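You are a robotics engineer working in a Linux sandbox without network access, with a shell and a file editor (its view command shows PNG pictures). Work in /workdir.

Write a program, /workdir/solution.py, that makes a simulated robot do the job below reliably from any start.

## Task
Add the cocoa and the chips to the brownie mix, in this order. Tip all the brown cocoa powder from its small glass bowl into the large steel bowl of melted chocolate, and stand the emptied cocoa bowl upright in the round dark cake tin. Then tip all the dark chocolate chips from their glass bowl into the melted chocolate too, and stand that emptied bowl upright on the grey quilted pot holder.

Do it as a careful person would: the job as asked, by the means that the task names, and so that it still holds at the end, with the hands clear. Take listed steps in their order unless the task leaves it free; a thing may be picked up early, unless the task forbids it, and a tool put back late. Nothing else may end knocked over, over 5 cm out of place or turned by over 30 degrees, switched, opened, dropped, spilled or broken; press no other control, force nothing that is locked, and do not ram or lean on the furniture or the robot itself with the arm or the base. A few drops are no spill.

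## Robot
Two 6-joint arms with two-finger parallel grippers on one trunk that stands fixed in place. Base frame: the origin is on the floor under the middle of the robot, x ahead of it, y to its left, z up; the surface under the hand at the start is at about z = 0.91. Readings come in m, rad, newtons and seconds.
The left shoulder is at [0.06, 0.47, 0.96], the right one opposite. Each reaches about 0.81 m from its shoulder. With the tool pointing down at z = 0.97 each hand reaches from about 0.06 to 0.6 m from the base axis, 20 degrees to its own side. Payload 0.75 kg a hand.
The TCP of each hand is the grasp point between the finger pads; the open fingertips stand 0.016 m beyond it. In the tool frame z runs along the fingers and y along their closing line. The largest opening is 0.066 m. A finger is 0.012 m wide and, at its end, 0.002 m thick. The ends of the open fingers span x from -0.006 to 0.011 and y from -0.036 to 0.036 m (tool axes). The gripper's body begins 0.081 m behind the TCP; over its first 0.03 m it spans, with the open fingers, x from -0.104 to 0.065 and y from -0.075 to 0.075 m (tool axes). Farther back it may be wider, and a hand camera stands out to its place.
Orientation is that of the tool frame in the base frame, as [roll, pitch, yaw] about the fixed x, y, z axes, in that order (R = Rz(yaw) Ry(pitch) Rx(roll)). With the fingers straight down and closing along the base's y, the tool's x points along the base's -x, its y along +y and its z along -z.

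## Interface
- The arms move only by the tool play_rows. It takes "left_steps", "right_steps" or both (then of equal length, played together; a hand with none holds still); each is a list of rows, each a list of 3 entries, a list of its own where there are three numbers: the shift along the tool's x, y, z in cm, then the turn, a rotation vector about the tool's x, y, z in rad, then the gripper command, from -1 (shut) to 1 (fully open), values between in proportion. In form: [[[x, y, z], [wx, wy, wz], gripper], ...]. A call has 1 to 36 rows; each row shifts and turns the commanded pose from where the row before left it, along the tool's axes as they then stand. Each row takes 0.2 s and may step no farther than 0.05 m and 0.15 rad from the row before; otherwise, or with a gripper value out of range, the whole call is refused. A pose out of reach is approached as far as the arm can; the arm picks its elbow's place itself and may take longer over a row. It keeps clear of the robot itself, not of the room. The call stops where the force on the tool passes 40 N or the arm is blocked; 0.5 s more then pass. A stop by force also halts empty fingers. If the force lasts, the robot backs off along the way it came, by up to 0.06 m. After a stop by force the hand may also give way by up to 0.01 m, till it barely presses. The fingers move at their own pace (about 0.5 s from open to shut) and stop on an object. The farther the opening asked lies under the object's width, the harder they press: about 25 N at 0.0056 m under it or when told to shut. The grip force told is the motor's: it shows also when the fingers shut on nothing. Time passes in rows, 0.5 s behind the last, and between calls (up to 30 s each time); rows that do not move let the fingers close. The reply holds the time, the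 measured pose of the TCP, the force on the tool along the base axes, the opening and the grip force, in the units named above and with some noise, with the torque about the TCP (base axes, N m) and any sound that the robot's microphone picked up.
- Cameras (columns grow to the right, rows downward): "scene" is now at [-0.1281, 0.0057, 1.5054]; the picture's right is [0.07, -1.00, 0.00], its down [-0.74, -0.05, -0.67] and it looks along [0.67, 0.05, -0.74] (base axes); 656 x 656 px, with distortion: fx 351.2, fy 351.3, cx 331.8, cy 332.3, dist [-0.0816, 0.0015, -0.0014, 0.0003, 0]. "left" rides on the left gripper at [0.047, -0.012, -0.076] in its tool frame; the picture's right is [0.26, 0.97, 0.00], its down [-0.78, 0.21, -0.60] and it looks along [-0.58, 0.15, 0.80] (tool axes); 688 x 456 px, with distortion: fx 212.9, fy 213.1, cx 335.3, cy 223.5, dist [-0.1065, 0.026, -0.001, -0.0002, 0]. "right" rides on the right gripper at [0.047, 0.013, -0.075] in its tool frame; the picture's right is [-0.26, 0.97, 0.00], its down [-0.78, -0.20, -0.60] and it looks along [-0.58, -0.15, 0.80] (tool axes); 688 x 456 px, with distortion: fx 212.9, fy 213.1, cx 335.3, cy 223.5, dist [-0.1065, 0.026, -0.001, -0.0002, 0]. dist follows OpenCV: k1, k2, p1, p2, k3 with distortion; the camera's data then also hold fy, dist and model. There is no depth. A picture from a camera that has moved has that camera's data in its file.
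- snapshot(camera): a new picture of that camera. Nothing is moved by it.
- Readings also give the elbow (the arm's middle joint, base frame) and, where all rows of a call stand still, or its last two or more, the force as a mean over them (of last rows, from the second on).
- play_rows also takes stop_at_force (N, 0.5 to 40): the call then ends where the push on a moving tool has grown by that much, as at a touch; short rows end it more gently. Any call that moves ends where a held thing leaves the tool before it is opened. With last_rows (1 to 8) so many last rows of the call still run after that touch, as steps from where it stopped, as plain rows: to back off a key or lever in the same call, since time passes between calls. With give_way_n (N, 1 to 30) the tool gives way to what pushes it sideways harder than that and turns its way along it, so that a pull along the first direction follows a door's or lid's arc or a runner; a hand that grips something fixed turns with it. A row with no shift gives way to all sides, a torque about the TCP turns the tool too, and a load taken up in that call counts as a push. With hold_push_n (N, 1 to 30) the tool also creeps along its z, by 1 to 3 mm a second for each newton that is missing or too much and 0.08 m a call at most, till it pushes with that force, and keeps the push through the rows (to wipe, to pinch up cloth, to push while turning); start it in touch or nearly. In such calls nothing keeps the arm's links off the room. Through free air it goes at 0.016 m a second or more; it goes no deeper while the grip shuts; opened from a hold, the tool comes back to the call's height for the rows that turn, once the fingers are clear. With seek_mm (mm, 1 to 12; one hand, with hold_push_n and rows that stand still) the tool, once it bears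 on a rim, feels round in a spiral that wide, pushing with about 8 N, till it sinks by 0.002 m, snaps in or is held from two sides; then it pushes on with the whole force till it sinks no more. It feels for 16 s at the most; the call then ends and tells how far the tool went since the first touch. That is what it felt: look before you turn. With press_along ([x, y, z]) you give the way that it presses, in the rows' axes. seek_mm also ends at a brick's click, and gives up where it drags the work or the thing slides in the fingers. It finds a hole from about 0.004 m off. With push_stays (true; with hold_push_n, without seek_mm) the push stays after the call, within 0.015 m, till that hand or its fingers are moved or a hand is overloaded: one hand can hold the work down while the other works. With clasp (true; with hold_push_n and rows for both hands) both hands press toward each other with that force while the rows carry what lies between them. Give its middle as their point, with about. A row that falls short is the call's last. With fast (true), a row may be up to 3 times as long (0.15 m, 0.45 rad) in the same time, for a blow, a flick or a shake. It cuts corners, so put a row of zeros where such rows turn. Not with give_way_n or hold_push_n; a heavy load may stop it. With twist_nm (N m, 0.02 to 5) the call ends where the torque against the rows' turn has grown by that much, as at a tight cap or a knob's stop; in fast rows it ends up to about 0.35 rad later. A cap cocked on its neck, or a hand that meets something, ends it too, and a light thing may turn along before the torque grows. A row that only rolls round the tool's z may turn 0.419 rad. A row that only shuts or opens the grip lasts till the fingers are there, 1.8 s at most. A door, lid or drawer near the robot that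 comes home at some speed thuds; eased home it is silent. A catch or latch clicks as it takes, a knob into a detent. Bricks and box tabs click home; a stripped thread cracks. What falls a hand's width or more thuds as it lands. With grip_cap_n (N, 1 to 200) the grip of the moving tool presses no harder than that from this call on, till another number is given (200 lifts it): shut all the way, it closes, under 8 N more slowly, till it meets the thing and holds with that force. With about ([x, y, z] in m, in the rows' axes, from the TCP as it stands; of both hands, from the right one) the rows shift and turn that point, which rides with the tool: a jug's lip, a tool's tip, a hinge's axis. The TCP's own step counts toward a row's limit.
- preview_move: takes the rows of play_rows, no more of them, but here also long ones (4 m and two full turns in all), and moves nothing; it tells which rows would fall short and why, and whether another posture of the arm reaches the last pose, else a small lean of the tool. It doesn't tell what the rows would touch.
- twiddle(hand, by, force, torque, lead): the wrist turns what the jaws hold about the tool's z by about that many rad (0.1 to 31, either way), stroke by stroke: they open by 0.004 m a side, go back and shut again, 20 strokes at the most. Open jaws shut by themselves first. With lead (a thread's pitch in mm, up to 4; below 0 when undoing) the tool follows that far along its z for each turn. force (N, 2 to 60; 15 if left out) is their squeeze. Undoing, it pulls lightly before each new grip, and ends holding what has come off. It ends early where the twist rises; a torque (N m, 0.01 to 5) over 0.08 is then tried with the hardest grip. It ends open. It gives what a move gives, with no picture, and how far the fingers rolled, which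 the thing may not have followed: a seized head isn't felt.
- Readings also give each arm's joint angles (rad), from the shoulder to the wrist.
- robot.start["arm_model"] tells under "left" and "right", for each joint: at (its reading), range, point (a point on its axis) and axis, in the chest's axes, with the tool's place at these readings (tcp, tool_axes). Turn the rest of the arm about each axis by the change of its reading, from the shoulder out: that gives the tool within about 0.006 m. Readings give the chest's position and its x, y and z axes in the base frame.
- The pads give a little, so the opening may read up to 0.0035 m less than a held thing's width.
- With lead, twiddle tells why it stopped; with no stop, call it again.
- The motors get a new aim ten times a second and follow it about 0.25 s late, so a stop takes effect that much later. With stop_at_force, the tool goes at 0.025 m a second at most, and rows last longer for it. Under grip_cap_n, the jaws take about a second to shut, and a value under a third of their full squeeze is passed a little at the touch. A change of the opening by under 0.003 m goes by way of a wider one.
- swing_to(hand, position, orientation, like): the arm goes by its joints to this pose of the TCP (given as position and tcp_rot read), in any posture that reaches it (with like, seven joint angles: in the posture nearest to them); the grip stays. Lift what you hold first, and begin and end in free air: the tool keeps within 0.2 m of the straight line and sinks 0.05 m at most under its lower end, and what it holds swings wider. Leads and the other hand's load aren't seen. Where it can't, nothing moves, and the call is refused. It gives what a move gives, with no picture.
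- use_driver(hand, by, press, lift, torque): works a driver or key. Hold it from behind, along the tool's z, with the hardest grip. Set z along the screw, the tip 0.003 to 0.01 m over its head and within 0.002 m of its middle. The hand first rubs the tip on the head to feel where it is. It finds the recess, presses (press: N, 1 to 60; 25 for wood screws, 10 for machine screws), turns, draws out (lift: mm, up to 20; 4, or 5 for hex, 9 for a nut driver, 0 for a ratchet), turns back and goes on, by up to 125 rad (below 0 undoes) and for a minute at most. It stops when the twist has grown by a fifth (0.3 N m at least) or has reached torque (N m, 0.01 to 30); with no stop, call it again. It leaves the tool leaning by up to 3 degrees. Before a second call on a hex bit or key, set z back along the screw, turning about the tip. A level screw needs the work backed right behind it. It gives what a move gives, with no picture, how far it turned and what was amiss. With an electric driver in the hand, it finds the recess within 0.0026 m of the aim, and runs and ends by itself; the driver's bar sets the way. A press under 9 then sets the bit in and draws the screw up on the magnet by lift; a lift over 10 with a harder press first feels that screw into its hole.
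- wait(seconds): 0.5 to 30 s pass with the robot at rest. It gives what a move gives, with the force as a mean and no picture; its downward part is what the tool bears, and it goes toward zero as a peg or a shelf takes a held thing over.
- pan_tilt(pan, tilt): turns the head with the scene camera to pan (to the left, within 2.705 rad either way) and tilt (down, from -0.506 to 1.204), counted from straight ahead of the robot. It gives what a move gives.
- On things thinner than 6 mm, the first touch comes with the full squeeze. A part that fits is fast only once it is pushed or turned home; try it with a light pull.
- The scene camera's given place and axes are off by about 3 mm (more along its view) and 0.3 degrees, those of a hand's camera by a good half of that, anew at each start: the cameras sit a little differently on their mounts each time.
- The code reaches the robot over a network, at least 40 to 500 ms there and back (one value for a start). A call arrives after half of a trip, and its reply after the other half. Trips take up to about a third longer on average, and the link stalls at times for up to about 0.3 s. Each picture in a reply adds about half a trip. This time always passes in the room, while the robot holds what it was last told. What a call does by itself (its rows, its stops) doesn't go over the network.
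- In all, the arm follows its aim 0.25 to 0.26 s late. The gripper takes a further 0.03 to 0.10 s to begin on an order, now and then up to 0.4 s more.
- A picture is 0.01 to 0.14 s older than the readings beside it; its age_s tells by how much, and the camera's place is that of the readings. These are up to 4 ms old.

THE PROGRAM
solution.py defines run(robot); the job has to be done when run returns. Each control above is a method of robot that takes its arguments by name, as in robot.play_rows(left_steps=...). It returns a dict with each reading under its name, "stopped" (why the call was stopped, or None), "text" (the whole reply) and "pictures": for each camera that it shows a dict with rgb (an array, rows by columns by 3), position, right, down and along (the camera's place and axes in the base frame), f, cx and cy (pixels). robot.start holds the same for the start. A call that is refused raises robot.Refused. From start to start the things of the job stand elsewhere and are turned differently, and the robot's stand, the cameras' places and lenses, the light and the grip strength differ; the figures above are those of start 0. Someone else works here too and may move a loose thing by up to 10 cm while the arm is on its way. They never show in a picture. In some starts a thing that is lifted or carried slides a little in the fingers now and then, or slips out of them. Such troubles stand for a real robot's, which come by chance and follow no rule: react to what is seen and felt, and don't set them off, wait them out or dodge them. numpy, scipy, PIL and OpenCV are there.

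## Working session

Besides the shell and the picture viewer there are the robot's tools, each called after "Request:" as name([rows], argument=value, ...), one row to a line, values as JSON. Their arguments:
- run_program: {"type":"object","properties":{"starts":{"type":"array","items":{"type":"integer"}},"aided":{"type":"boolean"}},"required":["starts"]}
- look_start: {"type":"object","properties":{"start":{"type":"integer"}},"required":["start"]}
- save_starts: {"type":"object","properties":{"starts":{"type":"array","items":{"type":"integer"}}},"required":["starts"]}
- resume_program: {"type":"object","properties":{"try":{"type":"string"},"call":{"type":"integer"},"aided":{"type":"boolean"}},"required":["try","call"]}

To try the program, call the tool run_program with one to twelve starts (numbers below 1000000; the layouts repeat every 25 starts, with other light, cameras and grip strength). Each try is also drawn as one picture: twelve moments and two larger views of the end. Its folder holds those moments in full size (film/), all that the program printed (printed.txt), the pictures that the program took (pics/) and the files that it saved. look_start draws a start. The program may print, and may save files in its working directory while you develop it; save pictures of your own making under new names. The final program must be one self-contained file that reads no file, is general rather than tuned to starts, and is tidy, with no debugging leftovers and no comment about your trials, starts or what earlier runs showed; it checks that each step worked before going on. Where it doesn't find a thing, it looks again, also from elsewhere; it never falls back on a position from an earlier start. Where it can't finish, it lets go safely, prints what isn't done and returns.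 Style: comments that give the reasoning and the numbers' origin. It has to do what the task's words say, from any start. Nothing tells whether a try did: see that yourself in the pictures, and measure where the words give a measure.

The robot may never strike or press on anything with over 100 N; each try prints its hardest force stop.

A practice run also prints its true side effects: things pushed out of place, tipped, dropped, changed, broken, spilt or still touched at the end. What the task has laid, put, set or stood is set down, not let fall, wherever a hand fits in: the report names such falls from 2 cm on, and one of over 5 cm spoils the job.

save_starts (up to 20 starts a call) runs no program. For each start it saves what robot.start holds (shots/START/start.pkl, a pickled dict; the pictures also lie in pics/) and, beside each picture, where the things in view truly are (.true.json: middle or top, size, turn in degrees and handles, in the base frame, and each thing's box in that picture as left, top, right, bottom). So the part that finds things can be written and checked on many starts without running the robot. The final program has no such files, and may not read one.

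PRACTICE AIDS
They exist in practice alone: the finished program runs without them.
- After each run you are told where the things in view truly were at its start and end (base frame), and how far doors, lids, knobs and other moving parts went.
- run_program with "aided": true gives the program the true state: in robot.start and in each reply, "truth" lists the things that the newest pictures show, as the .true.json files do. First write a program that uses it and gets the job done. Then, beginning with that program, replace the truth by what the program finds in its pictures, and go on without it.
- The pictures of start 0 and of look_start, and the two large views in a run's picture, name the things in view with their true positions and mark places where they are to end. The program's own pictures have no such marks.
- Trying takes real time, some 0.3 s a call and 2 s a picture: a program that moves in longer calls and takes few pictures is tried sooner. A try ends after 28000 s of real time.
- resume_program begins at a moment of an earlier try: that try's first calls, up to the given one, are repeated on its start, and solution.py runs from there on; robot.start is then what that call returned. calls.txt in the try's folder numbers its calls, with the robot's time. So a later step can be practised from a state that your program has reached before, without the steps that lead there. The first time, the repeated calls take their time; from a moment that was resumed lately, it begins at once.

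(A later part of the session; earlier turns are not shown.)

View /workdir/view/m.png

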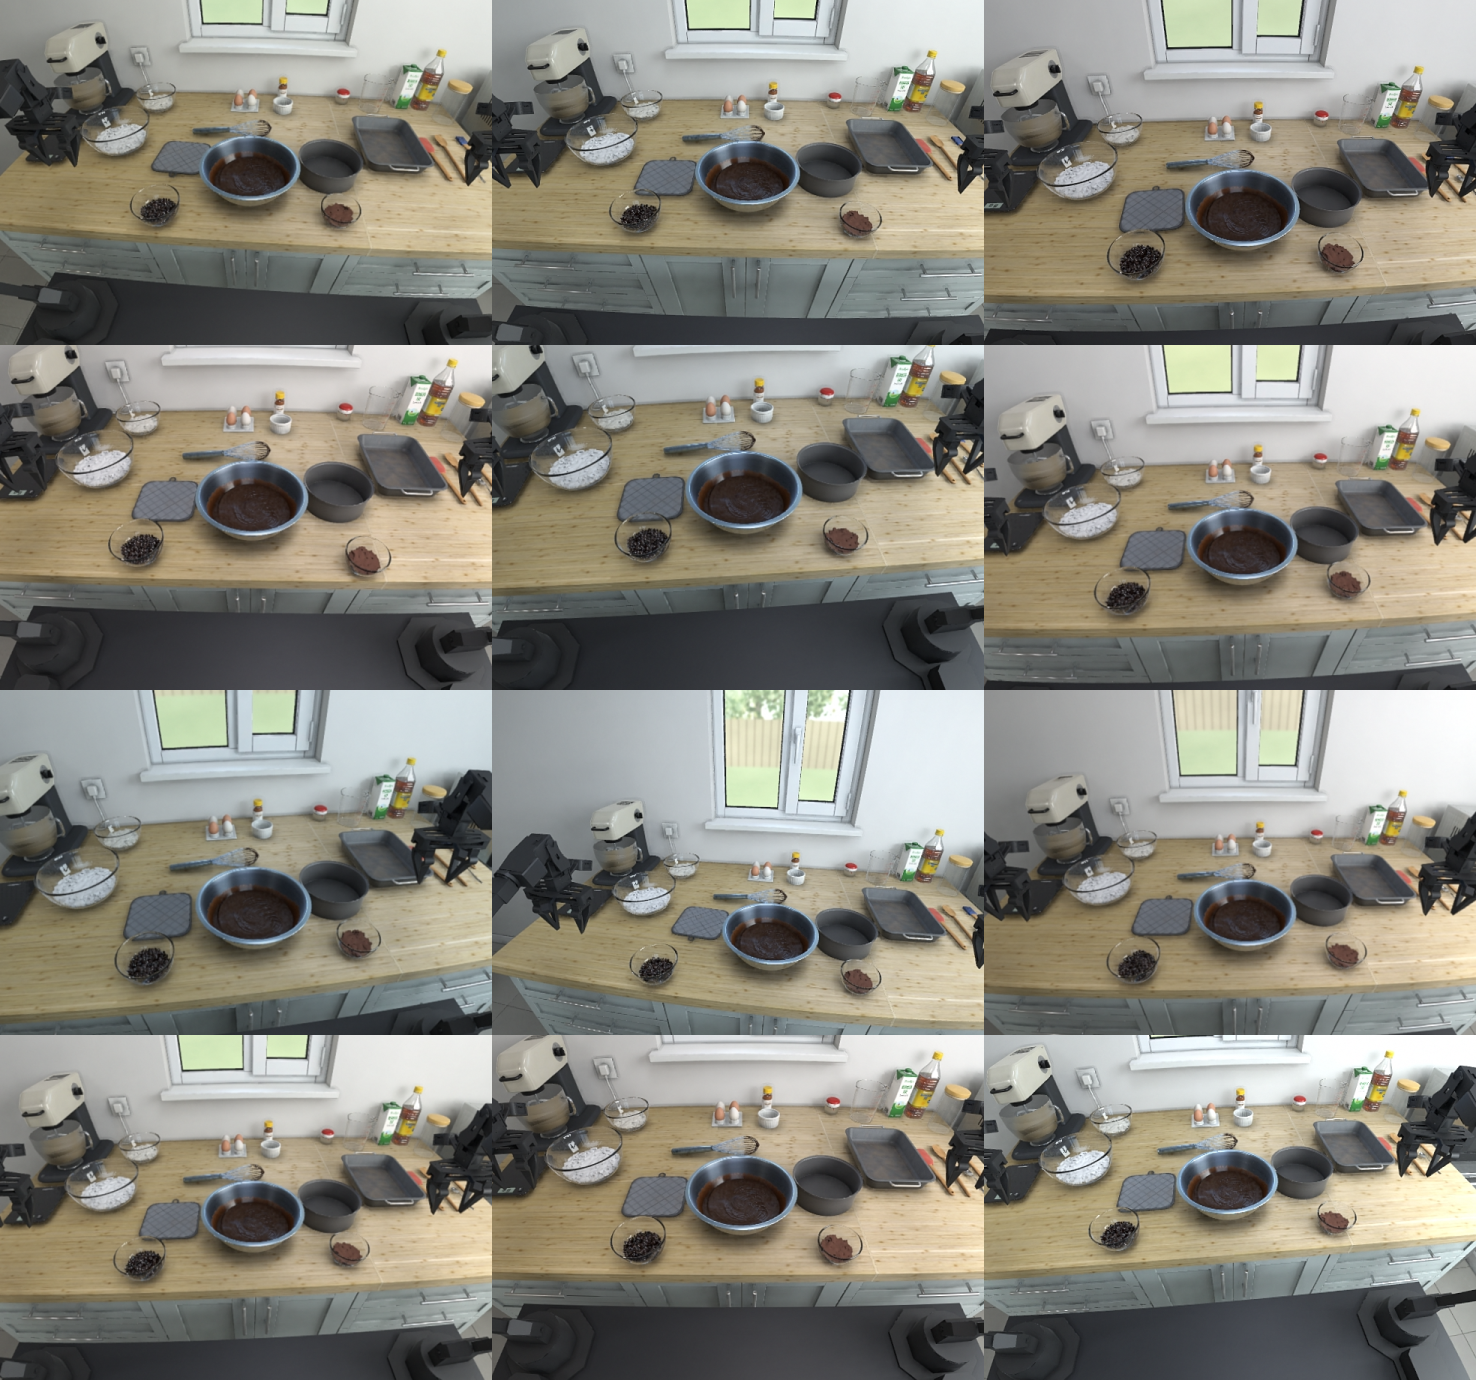

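View /workdir/view/z.png

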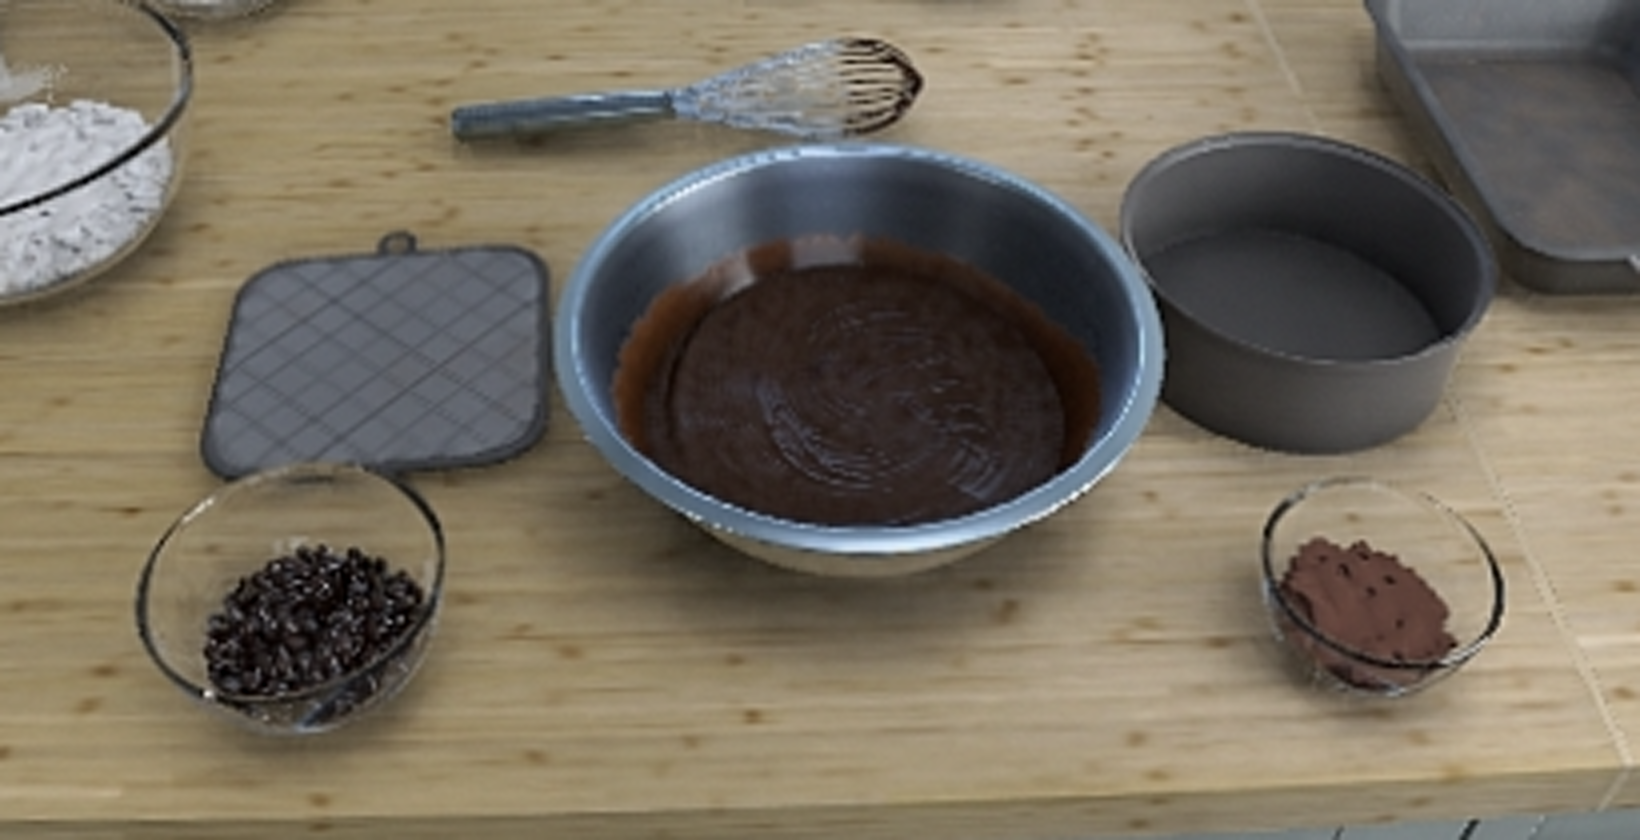

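```bash
cd /workdir; cat > dev/lib0.py <<'EOF'
import numpy as np, cv2, pickle, time
from scipy.spatial.transform import Rotation as Rot
UP=np.array([0,0,1.])
def unit(v): return v/np.linalg.norm(v)
def heading(a): return np.array([np.cos(a),np.sin(a),0.])
def rot(axis,a): return Rot.from_rotvec(np.asarray(axis)*a).as_matrix()
def pose(R,p):
    T=np.eye(4);T[:3,:3]=R;T[:3,3]=p;return T
def read_pose(r,h): return pose(Rot.from_euler('xyz',r[h+'_tcp_rot']).as_matrix(),r[h+'_position'])
def grip_frame(az,lean,sgn):
    g=heading(az)
    z=-UP*np.cos(lean)-g*np.sin(lean)
    x=sgn*np.cross(UP,g)
    return np.column_stack([x,np.cross(z,x),z])
class Arm:
    def __init__(s,robot,h,log):
        s.robot=robot;s.h=h;s.cmd=read_pose(robot.start,h);s.grip=1.;s.r=robot.start;s.log=log
    def rows(s,Ts,step=.03,turn=.12,grip=None):
        rows=[];cur=s.cmd
        for T in Ts:
            dp=T[:3,3]-cur[:3,3];w=Rot.from_matrix(cur[:3,:3].T@T[:3,:3]).as_rotvec()
            n=max(1,int(np.ceil(max(np.linalg.norm(dp)/step,np.linalg.norm(w)/turn))))
            for i in range(n):
                R=cur[:3,:3]@Rot.from_rotvec(w*i/n).as_matrix()
                rows.append([(R.T@dp/n*100).tolist(),(w/n).tolist(),s.grip])
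            cur=T
        return rows
    def go(s,Ts,step=.03,turn=.12,grip=None,tag='',**kw):
        if grip is not None: s.grip=grip
        if isinstance(Ts,np.ndarray): Ts=[Ts]
        rows=s.rows(Ts,step,turn)
        for i in range(0,len(rows),36):
            s.r=s.robot.play_rows(**{s.h+'_steps':rows[i:i+36]},**kw)
            if s.r['stopped']: print('STOP',s.r['text']);break
        s.cmd=Ts[-1].copy()
        s.show(tag)
        if s.r['stopped']: s.cmd=read_pose(s.r,s.h)
        return s.r
    def show(s,tag):
        r=s.r;h=s.h;M=read_pose(r,h)
        print(tag,'t',r['t'],'pos',M[:3,3].round(4),'err mm',((M[:3,3]-s.cmd[:3,3])*1e3).round(1),'deg',np.degrees(Rot.from_matrix(M[:3,:3]@s.cmd[:3,:3].T).as_rotvec()).round(1),'F',r[h+'_force'],'T',r[h+'_wrist_torque'],'w',r[h+'_width'],r[h+'_grip_force'],'q',r[h+'_joint angles'],'pics',list(r.get('pictures',{})))
    def snap(s,cam,tag='',names=('cocoa','chips')):
        r=s.robot.snapshot(camera=cam)
        s.log.append((tag,cam,r))
        for o in things(r):
            if any(n in o['name'] for n in names): print('   truth',cam,{k:v for k,v in o.items() if k not in('box',)})
        return r
def things(r):
    t=r.get('truth',[])
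    return t['things'] if isinstance(t,dict) and 'things' in t else t
def find(r,n):
    return [o for o in things(r) if n in o['name'] and 'centre' in o][0]
EOF
cat > dev/e1.py <<'EOF'
def run(robot):
    log=[]
    print(robot.start.get('truth'))
    try:
      for h,n,R,H,sg in (('right','cocoa',.056,.056,1),('left','chips',.0695,.066,-1)):
        a=Arm(robot,h,log)
        c=np.array(find(robot.start,n)['centre']);c[2]=.91+H
        az=np.pi; lean=np.radians(20)
        Rg=grip_frame(az,lean,sg)
        rim=c+heading(az)*(R-.002)
        G=pose(Rg,rim+Rg[:,2]*.008)
        P=pose(Rg,rim-Rg[:,2]*.10)
        a.go(P,tag='hover'); print(a.r['text'])
        a.go(P,tag='still');a.go(P,tag='still')
        a.snap(h,'hover',(n,));a.snap('scene','hover',(n,))
        P=pose(Rg,rim-Rg[:,2]*.04)
        a.go(P,tag='pre',grip=0.2)
        a.snap(h,'pre',(n,))
        a.go(G,step=.01,tag='at')
        a.snap(h,'at',(n,));a.snap('scene','at',(n,))
        a.go([G]*3,grip=-1,tag='shut')
        a.snap(h,'shut',(n,))
        L=G.copy();L[2,3]+=.05
        a.go(L,step=.01,tag='lift'); print(a.r['text'])
        a.snap(h,'lift',(n,));a.snap('scene','lift',(n,))
        print(robot.preview_move(**{h+'_steps':[[[0,0,60],[0,0,0],-1]]}))
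        a.go(G,step=.005,tag='down')
        a.snap(h,'down',(n,))
        a.go([G]*3,grip=-.3,tag='open')
        a.go(pose(Rg,rim-Rg[:,2]*.10),tag='up')
        a.snap(h,'end',(n,))
    finally:
        pickle.dump(log,open('log.pkl','wb'))
EOF
cat dev/lib0.py dev/e1.py > solution.py
```

```text
(no output)
```

Request:
run_program(starts=[0], aided=true)

```text
start 0: the program ran to its end; ended at 35 s after 42 calls; force stops 0; side effects: none; picture: runs/002_start0/film.png
truly, at the start (base frame, m): small glass bowl of cocoa middle [0.376, -0.215, 0.938], turned 133.0 degrees; large steel mixing bowl middle [0.49, 0.05, 0.963], turned -90.0 degrees; cake tin top [0.58, -0.21, 0.914], turned -90.0 degrees; glass bowl of chocolate chips middle [0.355, 0.309, 0.943], turned -163.0 degrees; pot holder middle [0.624, 0.312, 0.916], turned 85.0 degrees; cake tin middle [0.58, -0.21, 0.947], turned -90.0 degrees; top right bench unit drawer middle [0.517, -0.565, 0.779], slid to 0.0 (shut 0.0, open 0.475)
truly, at the end (base frame, m): small glass bowl of cocoa middle [0.381, -0.217, 0.938], turned 133.0 degrees; large steel mixing bowl middle [0.49, 0.05, 0.963], turned -90.0 degrees; cake tin top [0.58, -0.21, 0.914], turned -90.0 degrees; glass bowl of chocolate chips middle [0.36, 0.312, 0.943], turned -160.0 degrees; pot holder middle [0.624, 0.312, 0.916], turned 85.0 degrees; cake tin middle [0.58, -0.21, 0.947], turned -90.0 degrees
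truly, parts that move: top right bench unit drawer slides from 0 (shut) to 475 (open) mm: 0 at the start, 0 to 0 on the way, 0 at the end
ass bowl of chocolate chips', 'centre': [0.357, 0.315, 0.981], 'size': [0.139, 0.139, 0.066], 'yaw': -161.0, 'tilt': 2, 'foot_top_z': [0.944, 1.017]}
   truth scene {'name': 'glass bowl of chocolate chips', 'centre': [0.357, 0.315, 0.981], 'size': [0.139, 0.139, 0.066], 'yaw': -161.0, 'tilt': 2, 'foot_top_z': [0.945, 1.017]}
{'stopped': None, 'text': 'left hand would fall short: row 1 (row 1: joint 2 at its end (1 is at the shoulder); short by 0.077 m and 0.0 rad; no clear posture reaches the last pose from here)', 'left hand would fall short': 'row 1 (row 1: joint 2 at its end (1 is at the shoulder); short by 0.077 m and 0.0 rad; no clear posture reaches the last pose from here)', 'truth': [{'name': 'small glass bowl of cocoa', 'centre': [0.381, -0.217, 0.938], 'size': [0.112, 0.112, 0.056], 'yaw': 133.0, 'tilt': 0, 'foot_top_z': [0.91, 0.966]}, {'name': 'large steel mixing bowl', 'centre': [0.49, 0.05, 0.963], 'size': [0.301, 0.301, 0.106], 'yaw': -90.0, 'tilt': 0, 'foot_top_z': [0.91, 1.016]}, {'name': 'cake tin', 'top': [0.58, -0.21, 0.914], 'size': [0.146, 0.146], 'yaw': -90.0}, {'name': 'glass bowl of chocolate chips', 'centre': [0.357, 0.315, 0.981], 'size': [0.139, 0.139, 0.066], 'yaw': -161.0, 'tilt': 2, 'foot_top_z': [0.945, 1.017]}, {'name': 'pot holder', 'centre': [0.624, 0.312, 0.916], 'size': [0.182, 0.201, 0.012], 'yaw': 85.0, 'tilt': 0, 'foot_top_z': [0.91, 0.922]}, {'name': 'cake tin', 'centre': [0.58, -0.21, 0.947], 'size': [0.21, 0.207, 0.075], 'yaw': -90.0, 'tilt': 0, 'foot_top_z': [0.91, 0.985]}], 'pictures': {}}
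down t 31.6 pos [0.2888 0.3091 0.9693] err mm [-1.4  0.1  0.8] deg [0.1 0.2 0.2] F [0.4, -1.0, 5.0] T [0.22, 0.6, 0.12] w 0.0037 24.8 q [0.787, -0.372, 0.0, 2.295, -0.295, 0.99, -0.646] pics []
   truth left {'name': 'glass bowl of chocolate chips', 'centre': [0.358, 0.312, 0.945], 'size': [0.139, 0.139, 0.066], 'yaw': -161.0, 'tilt': 3, 'foot_top_z': [0.907, 0.982]}
open t 33.9 pos [0.2884 0.309  0.9688] err mm [-1.8  0.   0.3] deg [0.1 0.3 0.3] F [0.6, 0.1, -0.1] T [-0.17, -0.15, -0.04] w 0.0229 0.0 q [0.787, -0.37, 0.0, 2.297, -0.293, 0.99, -0.646] pics []
up t 35.2 pos [0.2544 0.3085 1.0618] err mm [ 1.1 -0.5 -8.2] deg [ 1.2  0.5 -0.2] F [1.2, -0.2, -9.5] T [-0.22, -0.21, -0.14] w 0.0229 0.1 q [0.913, -0.499, 0.0, 2.077, -0.286, 1.374, -0.637] pics []
   truth left {'name': 'glass bowl of chocolate chips', 'centre': [0.36, 0.312, 0.943], 'size': [0.139, 0.139, 0.066], 'yaw': -160.0, 'tilt': 0, 'foot_top_z': [0.91, 0.976]}
```

```bash
cd /workdir; ls runs/002_start0 runs/002_start0/*/; cut -c1-330 runs/002_start0/printed.txt; head -20 runs/002_start0/calls.txt | cut -c1-200
```

```text
runs/002_start0:
calls.txt
film
film.png
log.pkl
pics
printed.txt
solution.py

runs/002_start0/film/:
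00_0s.png
01_5s.png
02_8s.png
03_11s.png
04_17s.png
05_22s.png
06_22s.png
07_23s.png
08_25s.png
09_29s.png
10_34s.png
11_35s.png

runs/002_start0/pics/:
000_left.json
000_left.png
000_right.json
000_right.png
000_scene.json
000_scene.png
004_right.json
004_right.png
005_scene.json
005_scene.png
007_right.json
007_right.png
009_right.json
009_right.png
010_scene.json
010_scene.png
012_right.json
012_right.png
014_right.json
014_right.png
015_scene.json
015_scene.png
018_right.json
018_right.png
022_right.json
022_right.png
026_left.json
026_left.png
028_scene.json
028_scene.png
030_left.json
030_left.png
032_left.json
032_left.png
033_scene.json
033_scene.png
035_left.json
035_left.png
037_left.json
037_left.png
038_scene.json
038_scene.png
041_left.json
041_left.png
045_left.json
045_left.png
[{'name': 'small glass bowl of cocoa', 'centre': [0.376, -0.215, 0.938], 'size': [0.112, 0.112, 0.056], 'yaw': 133.0, 'tilt': 0, 'foot_top_z': [0.91, 0.966]}, {'name': 'large steel mixing bowl', 'centre': [0.49, 0.05, 0.963], 'size': [0.301, 0.301, 0.106], 'yaw': -90.0, 'tilt': 0, 'foot_top_z': [0.91, 1.016]}, {'name': 'cake tin
hover t 3.4 pos [ 0.2866 -0.2185  1.0621] err mm [-1.2 -3.5  2.1] deg [-0.1 -0.1 -0.6] F [-1.5, -2.4, 3.5] T [-0.21, 0.28, -0.12] w 0.066 0.1 q [1.012, -0.202, 0.0, 1.827, -0.307, 1.34, -0.504] pics []
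t: 3.4
left_position: [0.3004, 0.4701, 1.1578]
left_tcp_rot: [3.139, -0.009, -3.14]
left_force: [-0.5, 0.4, -1.5]
left_wrist_torque: [-0.08, -0.22, -0.04]
left_width: 0.0659
left_grip_force: 0.0
left_joint angles: [0.0, -0.335, 0.0, 1.585, -0.002, 1.901, 0.0]
left_elbow: [0.0193, 0.469, 1.264]
right_position: [0.2866, -0.2185, 1.0621]
right_tcp_rot: [-2.791, -0.002, -1.581]
right_force: [-1.5, -2.4, 3.5]
right_wrist_torque: [-0.21, 0.28, -0.12]
right_width: 0.066
right_grip_force: 0.1
right_joint angles: [1.012, -0.202, 0.0, 1.827, -0.307, 1.34, -0.504]
right_elbow: [0.0603, -0.472, 1.2653]
right joints allow a turn about the tool's z of: [3.491, -2.443]
chest position: [0.0001, 0.0, 0.96]
chest axes: [[1.0, 0.0, 0.0], [0.0, 1.0, 0.0], [0.0, 0.0, 1.0]]
head pan, tilt: [0.072, 0.831]
still t 4.1 pos [ 0.2864 -0.2179  1.061 ] err mm [-1.4 -2.9  1. ] deg [-0.2 -0.1 -0.4] F [-0.2, -3.7, 2.2] T [-0.27, 0.26, -0.16] w 0.066 0.1 q [1.014, -0.199, 0.0, 1.827, -0.309, 1.34, -0.506] pics []
still t 4.9 pos [ 0.2864 -0.2179  1.0609] err mm [-1.4 -2.9  0.9] deg [-0.2 -0.1 -0.4] F [-2.3, -3.5, 3.0] T [-0.25, 0.29, -0.16] w 0.066 0.1 q [1.014, -0.199, 0.0, 1.827, -0.309, 1.34, -0.506] pics []
   truth right {'name': 'small glass bowl of cocoa', 'centre': [0.376, -0.215, 0.938], 'size': [0.112, 0.112, 0.056], 'yaw': 133.0, 'tilt': 0, 'foot_top_z': [0.91, 0.966]}
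   truth scene {'name': 'small glass bowl of cocoa', 'centre': [0.376, -0.215, 0.938], 'size': [0.112, 0.112, 0.056], 'yaw': 133.0, 'tilt': 0, 'foot_top_z': [0.91, 0.966]}
pre t 6.2 pos [ 0.3075 -0.2153  1.0066] err mm [-0.8 -0.3  3. ] deg [-0.3 -0.2  0.2] F [-1.2, 1.9, 7.3] T [-0.23, 0.26, -0.1] w 0.04 0.0 q [0.962, -0.131, 0.0, 1.941, -0.319, 1.147, -0.51] pics []
   truth right {'name': 'small glass bowl of cocoa', 'centre': [0.376, -0.215, 0.938], 'size': [0.112, 0.112, 0.056], 'yaw': 133.0, 'tilt': 0, 'foot_top_z': [0.91, 0.966]}
at t 7.9 pos [ 0.3245 -0.2138  0.9624] err mm [-0.2  1.2  3.9] deg [-0.3 -0.3  0.3] F [0.3, 2.7, 6.5] T [-0.29, 0.29, -0.12] w 0.04 0.0 q [0.922, -0.049, 0.0, 2.005, -0.339, 0.997, -0.497] pics []
   truth right {'name': 'small glass bowl of cocoa', 'centre': [0.376, -0.215, 0.938], 'size': [0.112, 0.112, 0.056], 'yaw': 133.0, 'tilt': 0, 'foot_top_z': [0.91, 0.966]}
   truth scene {'name': 'small glass bowl of cocoa', 'centre': [0.376, -0.215, 0.938], 'size': [0.112, 0.112, 0.056], 'yaw': 133.0, 'tilt': 0, 'foot_top_z': [0.91, 0.966]}
shut t 9.4 pos [ 0.3243 -0.2146  0.9592] err mm [-0.4  0.4  0.7] deg [-0.3 -0.2  0.3] F [-0.1, 1.1, 3.4] T [-0.23, 0.23, -0.05] w 0.003 25.4 q [0.92, -0.047, 0.0, 2.016, -0.34, 0.984, -0.496] pics []
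   truth right {'name': 'small glass bowl of cocoa', 'centre': [0.38, -0.216, 0.942], 'size': [0.112, 0.112, 0.056], 'yaw': 133.0, 'tilt': 4, 'foot_top_z': [0.908, 0.976]}
lift t 11.1 pos [ 0.3236 -0.2164  0.9928] err mm [ -1.1  -1.4 -15.7] deg [-2.3  1.3 -0. ] F [0.7, 1.8, -10.7] T [0.25, -0.14, 0.13] w 0.003 25.6 q [0.918, -0.065, 0.0, 1.909, -0.309, 1.143, -0.552] pics []
t: 11.1
left_position: [0.3003, 0.4701, 1.1578]
left_tcp_rot: [3.139, -0.011, -3.14]
left_force: [-0.2, 0.7, -0.6]
left_wrist_torque: [-0.03, -0.12, -0.01]
left_width: 0.0659
left_grip_force: 0.1
left_joint angles: [0.002, -0.335, 0.0, 1.585, -0.002, 1.902, 0.0]
left_elbow: [0.0193, 0.469, 1.264]
right_position: [0.3236, -0.2164, 0.9928]
right_tcp_rot: [-2.815, -0.04, -1.571]
right_force: [0.7, 1.8, -10.7]
right_wrist_torque: [0.25, -0.14, 0.13]
right_width: 0.003
right_grip_force: 25.6
right_joint angles: [0.918, -0.065, 0.0, 1.909, -0.309, 1.143, -0.552]
right_elbow: [0.0863, -0.4373, 1.2633]
right joints allow a turn about the tool's z of: [3.491, -2.443]
chest position: [0.0001, 0.0, 0.96]
chest axes: [[1.0, 0.0, 0.0], [0.0, 1.0, 0.0], [0.0, 0.0, 1.0]]
head pan, tilt: [0.072, 0.831]
   truth right {'name': 'small glass bowl of cocoa', 'centre': [0.38, -0.219, 0.974], 'size': [0.112, 0.112, 0.056], 'yaw': 132.0, 'tilt': 3, 'foot_top_z': [0.942, 1.006]}
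   truth scene {'name': 'small glass bowl of cocoa', 'centre': [0.38, -0.219, 0.974], 'size': [0.112, 0.112, 0.056], 'yaw': 132.0, 'tilt': 3, 'foot_top_z': [0.942, 1.006]}
{'stopped': None, 'text': 'right hand would fall short: row 1 (row 1: joint 2 at its end (1 is at the shoulder); short by 0.115 m and 0.0 rad; no clear posture reaches the last pose from here)', 'right hand would fall short': 'row 1 (row 1: joint 2 at its end (1 is at the shoulder); short by 0.115 m and 0.0 rad; no clear posture
down t 13.8 pos [ 0.3238 -0.2157  0.9603] err mm [-0.9 -0.7  1.8] deg [-0.3  0.  -0. ] F [0.1, 1.8, 5.6] T [-0.23, 0.43, -0.13] w 0.003 24.7 q [0.916, -0.049, 0.0, 2.012, -0.333, 0.993, -0.499] pics []
   truth right {'name': 'small glass bowl of cocoa', 'centre': [0.38, -0.217, 0.942], 'size': [0.112, 0.112, 0.056], 'yaw': 133.0, 'tilt': 4, 'foot_top_z': [0.909, 0.976]}
open t 16.1 pos [ 0.3231 -0.2161  0.9599] err mm [-1.6 -1.1  1.4] deg [-0.5  0.2 -0. ] F [-4.6, -4.2, -2.9] T [0.29, -0.27, 0.11] w 0.0231 0.2 q [0.916, -0.049, 0.0, 2.012, -0.332, 0.997, -0.501] pics []
up t 17.5 pos [ 0.2897 -0.2161  1.0459] err mm [  1.9  -1.1 -14.1] deg [-1.7  0.5 -0.2] F [1.5, 0.6, -8.3] T [0.18, -0.2, 0.07] w 0.0231 0.1 q [1.012, -0.168, 0.0, 1.845, -0.314, 1.318, -0.504] pics []
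   truth right {'name': 'small glass bowl of cocoa', 'centre': [0.381, -0.217, 0.938], 'size': [0.112, 0.112, 0.056], 'yaw': 133.0, 'tilt': 0, 'foot_top_z': [0.91, 0.966]}
hover t 20.9 pos [0.2534 0.3091 1.0702] err mm [0.1 0.1 0.2] deg [ 0.4 -0.1  0.7] F [5.8, -6.8, 7.9] T [0.24, 0.31, 0.13] w 0.0659 0.1 q [0.916, -0.51, 0.0, 2.058, -0.288, 1.391, -0.621] pics []
t: 20.9
left_position: [0.2534, 0.3091, 1.0702]
left_tcp_rot: [2.791, -0.007, 1.583]
left_force: [5.8, -6.8, 7.9]
left_wrist_torque: [0.24, 0.31, 0.13]
left_width: 0.0659
left_grip_force: 0.1
left_joint angles: [0.916, -0.51, 0.0, 2.058, -0.288, 1.391, -0.621]
left_elbow: [0.0019, 0.5444, 1.2482]
right_position: [0.2893, -0.2159, 1.0478]
right_tcp_rot: [-2.8, -0.028, -1.574]
right_force: [2.0, 1.1, -6.1]
right_wrist_torque: [0.18, -0.23, 0.11]
right_width: 0.0231
right_grip_force: 0.1
right_joint angles: [1.012, -0.169, 0.0, 1.84, -0.314, 1.321, -0.504]
right_elbow: [0.0655, -0.4635, 1.2653]
left joints allow a turn about the tool's z of: [2.443, -3.665]
chest position: [0.0001, 0.0, 0.96]
chest axes: [[1.0, 0.0, 0.0], [0.0, 1.0, 0.0], [0.0, 0.0, 1.0]]
head pan, tilt: [0.072, 0.831]
still t 21.7 pos [0.2533 0.3088 1.07  ] err mm [ 0.  -0.2  0. ] deg [ 0.5 -0.1  0.2] F [2.8, -3.4, 4.5] T [0.16, 0.11, 0.08] w 0.0659 0.0 q [0.918, -0.511, 0.0, 2.059, -0.288, 1.389, -0.627] pics []
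still t 22.4 pos [0.2533 0.3088 1.0699] err mm [ 0.  -0.2 -0.1] deg [ 0.5 -0.1  0.2] F [1.5, -3.0, 4.4] T [0.15, 0.05, 0.07] w 0.0659 0.0 q [0.918, -0.511, 0.0, 2.059, -0.288, 1.389, -0.627] pics []
   truth left {'name': 'glass bowl of chocolate chips', 'centre': [0.355, 0.309, 0.943], 'size': [0.139, 0.139, 0.066], 'yaw': -163.0, 'tilt': 0, 'foot_top_z': [0.91, 0.976]}
   truth scene {'name': 'glass bowl of chocolate chips', 'centre': [0.355, 0.309, 0.943], 'size': [0.139, 0.139, 0.066], 'yaw': -163.0, 'tilt': 0, 'foot_top_z': [0.91, 0.976]}
pre t 23.6 pos [0.2732 0.3094 1.0186] err mm [-0.6  0.4  5. ] deg [ 0.1 -0.6 -0.2] F [-0.9, -1.5, 6.1] T [0.26, 0.18, 0.1] w 0.04 0.1 q [0.843, -0.463, 0.0, 2.199, -0.288, 1.176, -0.653] pics []
   truth left {'name': 'glass bowl of chocolate chips', 'centre': [0.355, 0.309, 0.943], 'size': [0.139, 0.139, 0.066], 'yaw': -163.0, 'tilt': 0, 'foot_top_z': [0.91, 0.976]}
at t 25.2 pos [0.2905 0.3082 0.9727] err mm [ 0.3 -0.8  4.2] deg [ 0.1 -0.4 -0.5] F [0.1, -2.3, 8.0] T [0.24, 0.33, 0.15] w 0.04 0.1 q [0.787, -0.375, 0.0, 2.29, -0.3, 0.99, -0.656] pics []
   truth left {'name': 'glass bowl of chocolate chips', 'centre': [0.355, 0.309, 0.943], 'size': [0.139, 0.139, 0.066], 'yaw': -163.0, 'tilt': 0, 'foot_top_z': [0.91, 0.976]}
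   truth scene {'name': 'glass bowl of chocolate chips', 'centre': [0.355, 0.309, 0.943], 'size': [0.139, 0.139, 0.066], 'yaw': -163.0, 'tilt': 0, 'foot_top_z': [0.91, 0.976]}
shut t 26.8 pos [0.2901 0.3092 0.9693] err mm [-0.1  0.2  0.8] deg [ 0.4 -0.2  0.2] F [0.9, -1.9, 2.5] T [0.05, 0.43, 0.01] w 0.0041 25.1 q [0.789, -0.368, 0.0, 2.297, -0.305, 0.988, -0.639] pics []
   truth left {'name': 'glass bowl of chocolate chips', 'centre': [0.359, 0.312, 0.944], 'size': [0.139, 0.139, 0.066], 'yaw': -161.0, 'tilt': 2, 'foot_top_z': [0.908, 0.98]}
lift t 28.6 pos [0.2885 0.3113 1.006 ] err mm [ -1.7   2.3 -12.5] deg [1.9 1.2 0.3] F [1.6, 0.3, -15.6] T [-0.23, -0.04, -0.07] w 0.0037 24.9 q [0.789, -0.393, 0.0, 2.182, -0.279, 1.155, -0.695] pics []
t: 28.6
left_position: [0.2885, 0.3113, 1.006]
left_tcp_rot: [2.813, -0.033, 1.576]
left_force: [1.6, 0.3, -15.6]
left_wrist_torque: [-0.23, -0.04, -0.07]
left_width: 0.0037
left_grip_force: 24.9
left_joint angles: [0.789, -0.393, 0.0, 2.182, -0.279, 1.155, -0.695]
left_elbow: [0.0153, 0.5152, 1.2583]
right_position: [0.2892, -0.2149, 1.0498]
right_tcp_rot: [-2.798, -0.024, -1.574]
right_force: [3.2, 4.6, -3.9]
right_wrist_torque: [0.14, -0.16, 0.08]
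right_width: 0.0231
right_grip_force: 0.1
right_joint angles: [1.014, -0.173, 0.0, 1.836, -0.314, 1.323, -0.506]
right_elbow: [0.0631, -0.4654, 1.2642]
left joints allow a turn about the tool's z of: [2.269, -3.665]
chest position: [0.0001, 0.0, 0.96]
chest axes: [[1.0, 0.0, 0.0], [0.0, 1.0, 0.0], [0.0, 0.0, 1.0]]
head pan, tilt: [0.072, 0.831]
   truth left {'name': 'glass bowl of chocolate chips', 'centre': [0.357, 0.315, 0.981], 'size': [0.139, 0.139, 0.066], 'yaw': -161.0, 'tilt': 2, 'foot_top_z': [0.944, 1.017]}
   truth scene {'name': 'glass bowl of chocolate chips', 'centre': [0.357, 0.315, 0.981], 'size': [0.139, 0.139, 0.066], 'yaw': -161.0, 'tilt': 2, 'foot_top_z': [0.945, 1.017]}
{'stopped': None, 'text': 'left hand would fall short: row 1 (row 1: joint 2 at its end (1 is at the shoulder); short by 0.077 m and 0.0 rad; no clear posture reaches the last pose from here)', 'left hand would fall short': 'row 1 (row 1: joint 2 at its end (1 is at the shoulder); short by 0.077 m and 0.0 rad; no clear posture r
down t 31.6 pos [0.2888 0.3091 0.9693] err mm [-1.4  0.1  0.8] deg [0.1 0.2 0.2] F [0.4, -1.0, 5.0] T [0.22, 0.6, 0.12] w 0.0037 24.8 q [0.787, -0.372, 0.0, 2.295, -0.295, 0.99, -0.646] pics []
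   truth left {'name': 'glass bowl of chocolate chips', 'centre': [0.358, 0.312, 0.945], 'size': [0.139, 0.139, 0.066], 'yaw': -161.0, 'tilt': 3, 'foot_top_z': [0.907, 0.982]}
open t 33.9 pos [0.2884 0.309  0.9688] err mm [-1.8  0.   0.3] deg [0.1 0.3 0.3] F [0.6, 0.1, -0.1] T [-0.17, -0.15, -0.04] w 0.0229 0.0 q [0.787, -0.37, 0.0, 2.297, -0.293, 0.99, -0.646] pics []
up t 35.2 pos [0.2544 0.3085 1.0618] err mm [ 1.1 -0.5 -8.2] deg [ 1.2  0.5 -0.2] F [1.2, -0.2, -9.5] T [-0.22, -0.21, -0.14] w 0.0229 0.1 q [0.913, -0.499, 0.0, 2.077, -0.286, 1.374, -0.637] pics []
   truth left {'name': 'glass bowl of chocolate chips', 'centre': [0.36, 0.312, 0.943], 'size': [0.139, 0.139, 0.066], 'yaw': -160.0, 'tilt': 0, 'foot_top_z': [0.91, 0.976]}
1 3.4 s play_rows
2 4.1 s play_rows
3 4.9 s play_rows
4 5.0 s snapshot
5 5.0 s snapshot
6 6.2 s play_rows
7 6.3 s snapshot
8 7.9 s play_rows
9 7.9 s snapshot
10 8.0 s snapshot
11 9.4 s play_rows
12 9.5 s snapshot
13 11.1 s play_rows
14 11.1 s snapshot
15 11.2 s snapshot
16 11.3 s preview_move
17 13.8 s play_rows
18 13.9 s snapshot
19 16.1 s play_rows
20 17.5 s play_rows
```

View /workdir/runs/002_start0/film.png

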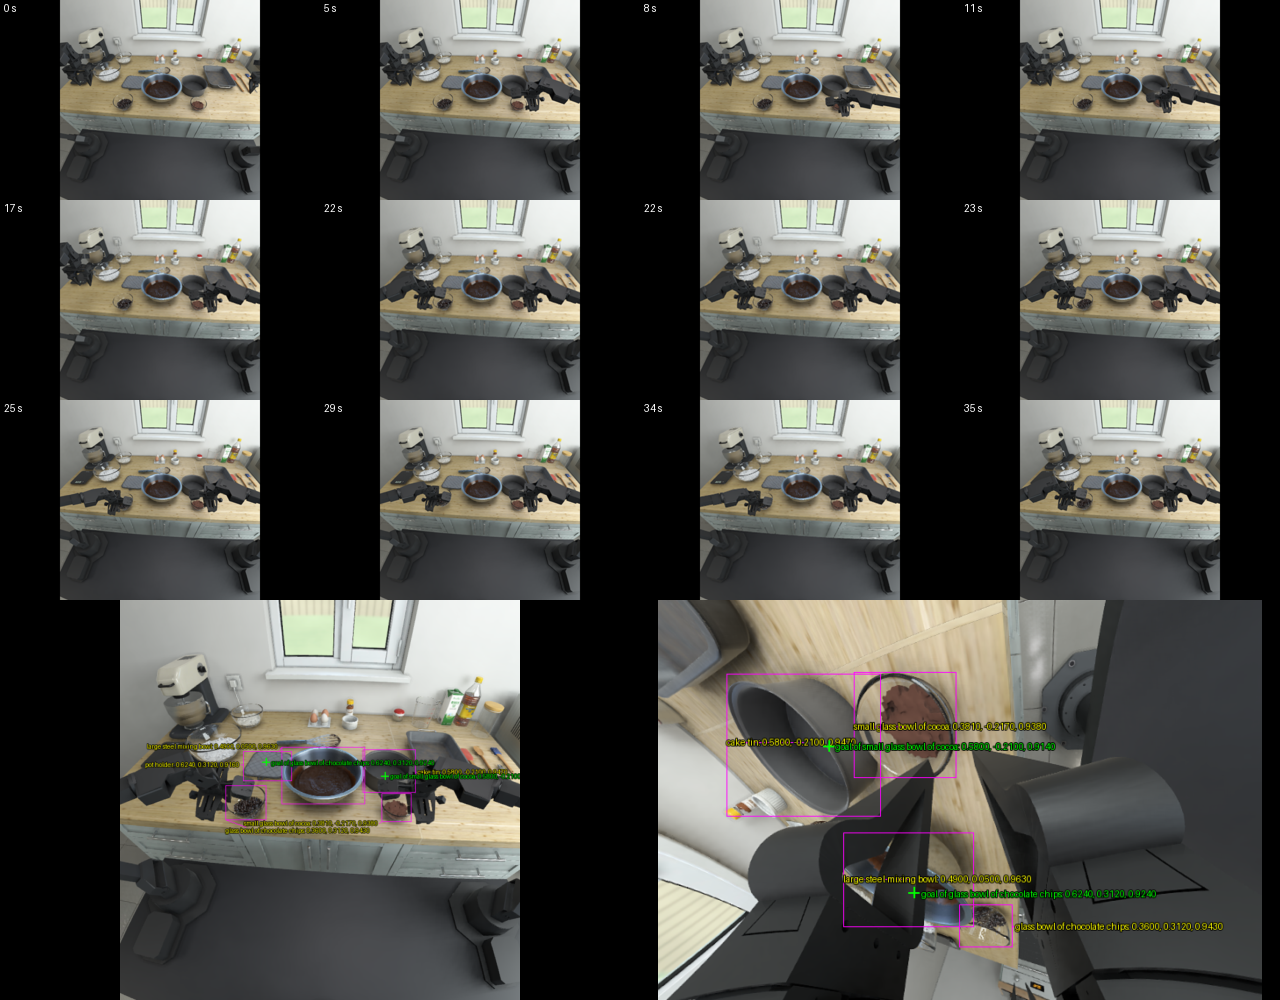

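```bash
cd /workdir; cat > dev/mont.py <<'EOF'
import sys,cv2,numpy as np,os
def mont(ims,cols,out,scale=1):
    h=max(i.shape[0] for i in ims);w=max(i.shape[1] for i in ims)
    ims=[cv2.copyMakeBorder(i,0,h-i.shape[0],0,w-i.shape[1],cv2.BORDER_CONSTANT) for i in ims]
    while len(ims)%cols: ims.append(np.zeros_like(ims[0]))
    m=np.vstack([np.hstack(ims[i:i+cols]) for i in range(0,len(ims),cols)])
    if scale!=1: m=cv2.resize(m,None,fx=scale,fy=scale,interpolation=cv2.INTER_AREA if scale<1 else cv2.INTER_CUBIC)
    cv2.imwrite(out,m)
if __name__=='__main__':
    ims=[]
    for f in sys.argv[4:]:
        i=cv2.imread(f);cv2.putText(i,f[-32:],(4,16),0,.55,(0,255,255),1);ims.append(i)
    mont(ims,int(sys.argv[2]),sys.argv[1],float(sys.argv[3]))
EOF
P=runs/002_start0/pics; python3 dev/mont.py view/m.png 2 1 $P/{004,007,009,014}_right.png $P/{026,030,032,037}_left.png
```

```text
(no output)
```

View /workdir/view/m.png

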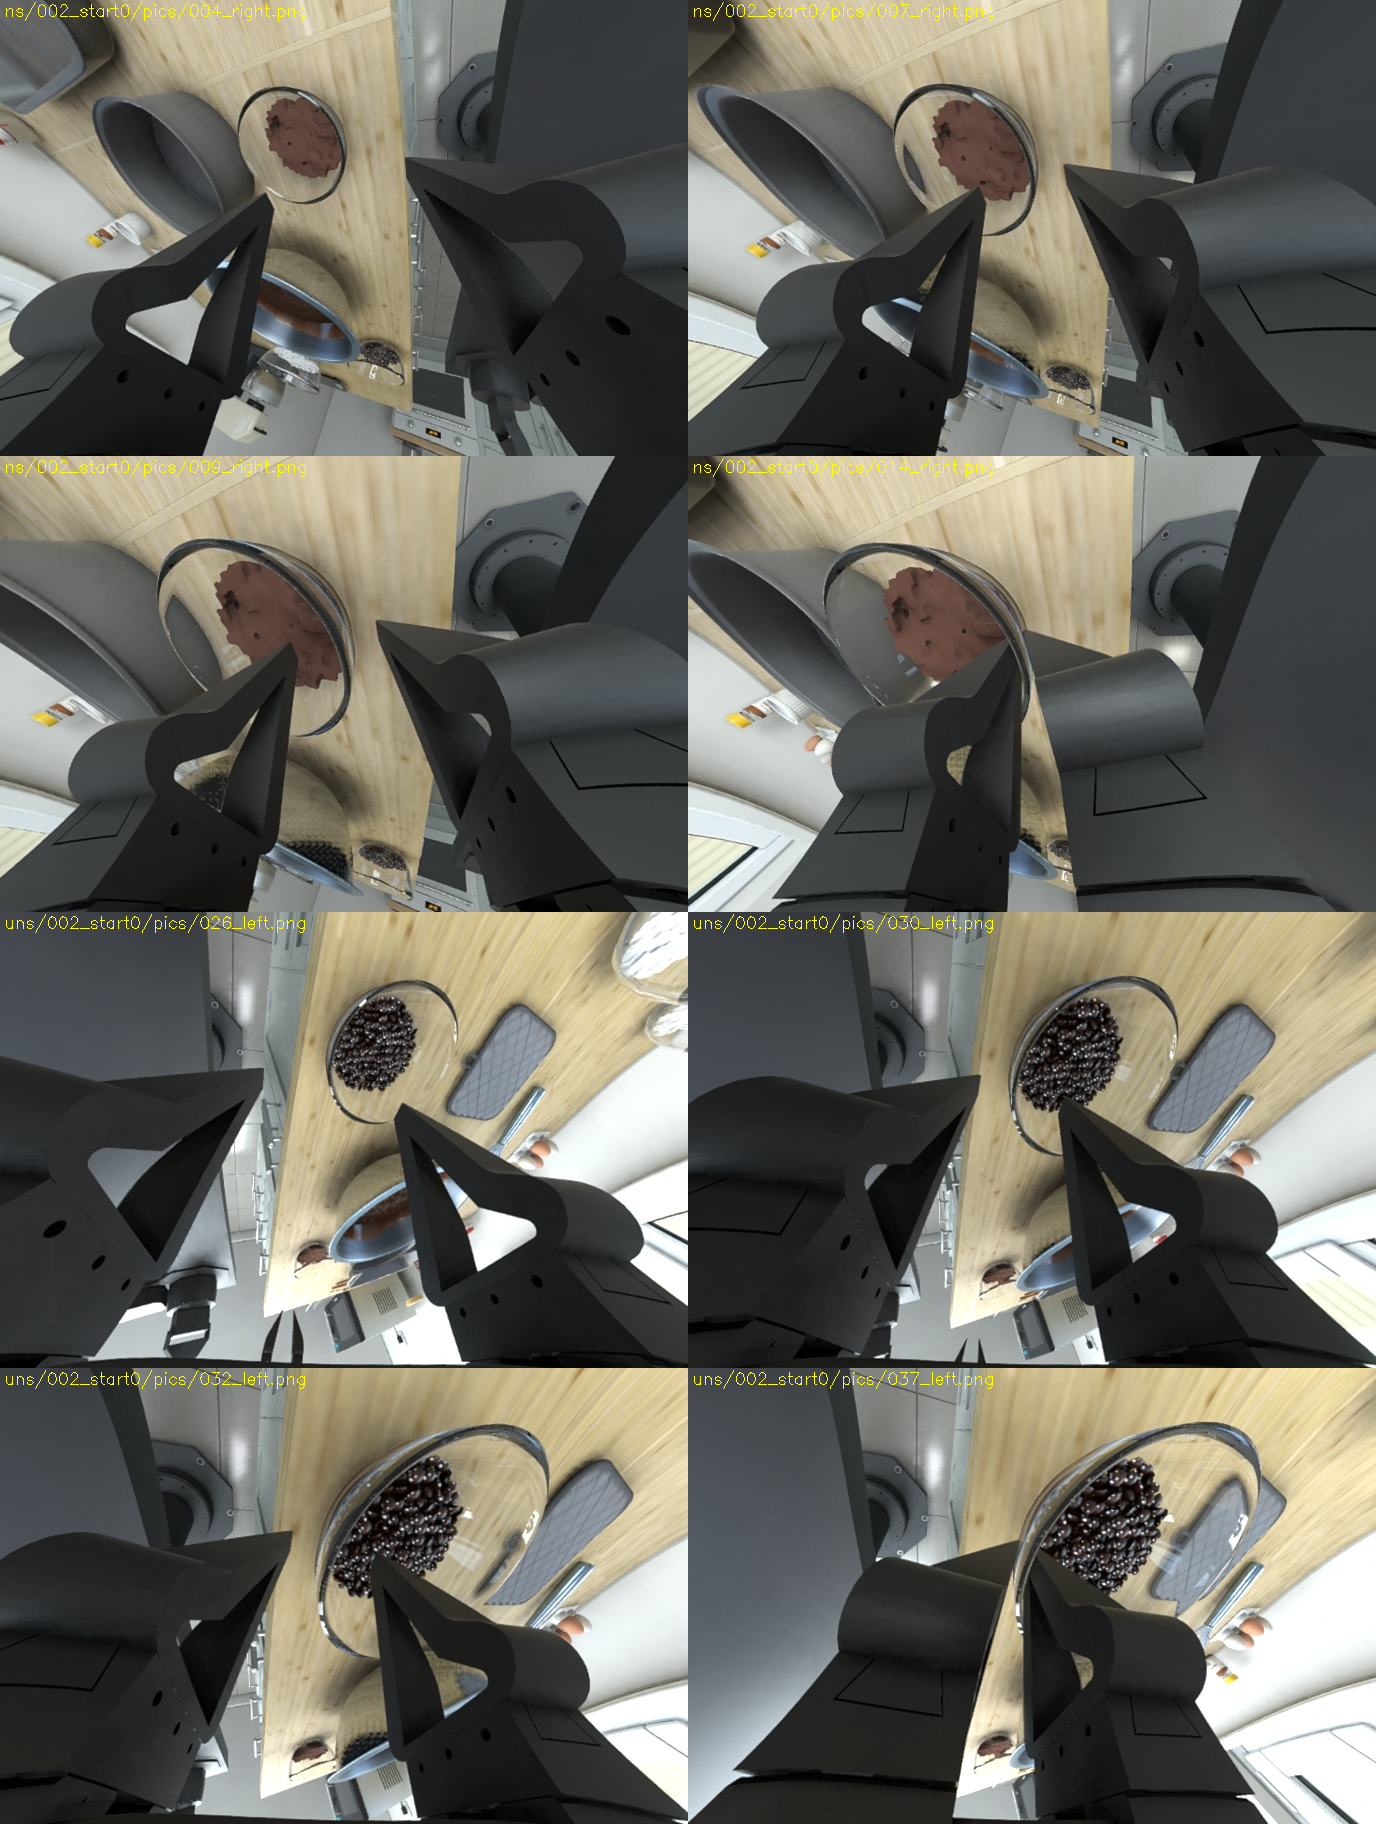

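```bash
cd /workdir; cat > dev/cam.py <<'EOF'
import numpy as np,cv2
def project(pic,P):
    C=np.array([pic['right'],pic['down'],pic['along']])
    q=(np.asarray(P)-pic['position'])@C.T
    x=q[...,0]/q[...,2];y=q[...,1]/q[...,2]
    k1,k2,p1,p2,k3=pic['dist'];r=x*x+y*y;g=1+k1*r+k2*r*r+k3*r**3
    return np.stack([pic['cx']+pic['f']*(x*g+2*p1*x*y+p2*(r+2*x*x)),pic['cy']+pic['fy']*(y*g+p1*(r+2*y*y)+2*p2*x*y)],-1)
def circ(c,r,n=90):
    a=np.linspace(0,2*np.pi,n,endpoint=False)
    return np.asarray(c)+r*np.stack([np.cos(a),np.sin(a),0*a],-1)
EOF
cat > dev/t1.py <<'EOF'
import sys;sys.path.insert(0,'dev')
from lib0 import *;from cam import *;from mont import mont
log=pickle.load(open('runs/002_start0/log.pkl','rb'))
ims=[]
for tag,cam,r in log:
    if cam=='scene' or tag not in('hover','at'):continue
    p=r['pictures'][cam];S=2.5
    im=cv2.resize(p['rgb'][...,::-1],None,fx=S,fy=S,interpolation=cv2.INTER_CUBIC)
    for o in things(r):
        if 'foot_top_z' in o and 'holder' not in o['name']:
            for u in project(p,circ(o['centre'][:2]+[o['foot_top_z'][1]],o['size'][0]/2)):
                if np.abs(u).max()<2000: cv2.circle(im,tuple(((u+.5)*S).astype(int)),1,(0,255,0),-1)
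    x0=300 if cam=='right' else 700
    ims.append(im[80:800,x0:x0+750])
mont(ims,2,'view/m.png')
EOF
python3 dev/t1.py
```

```text
(no output)
```

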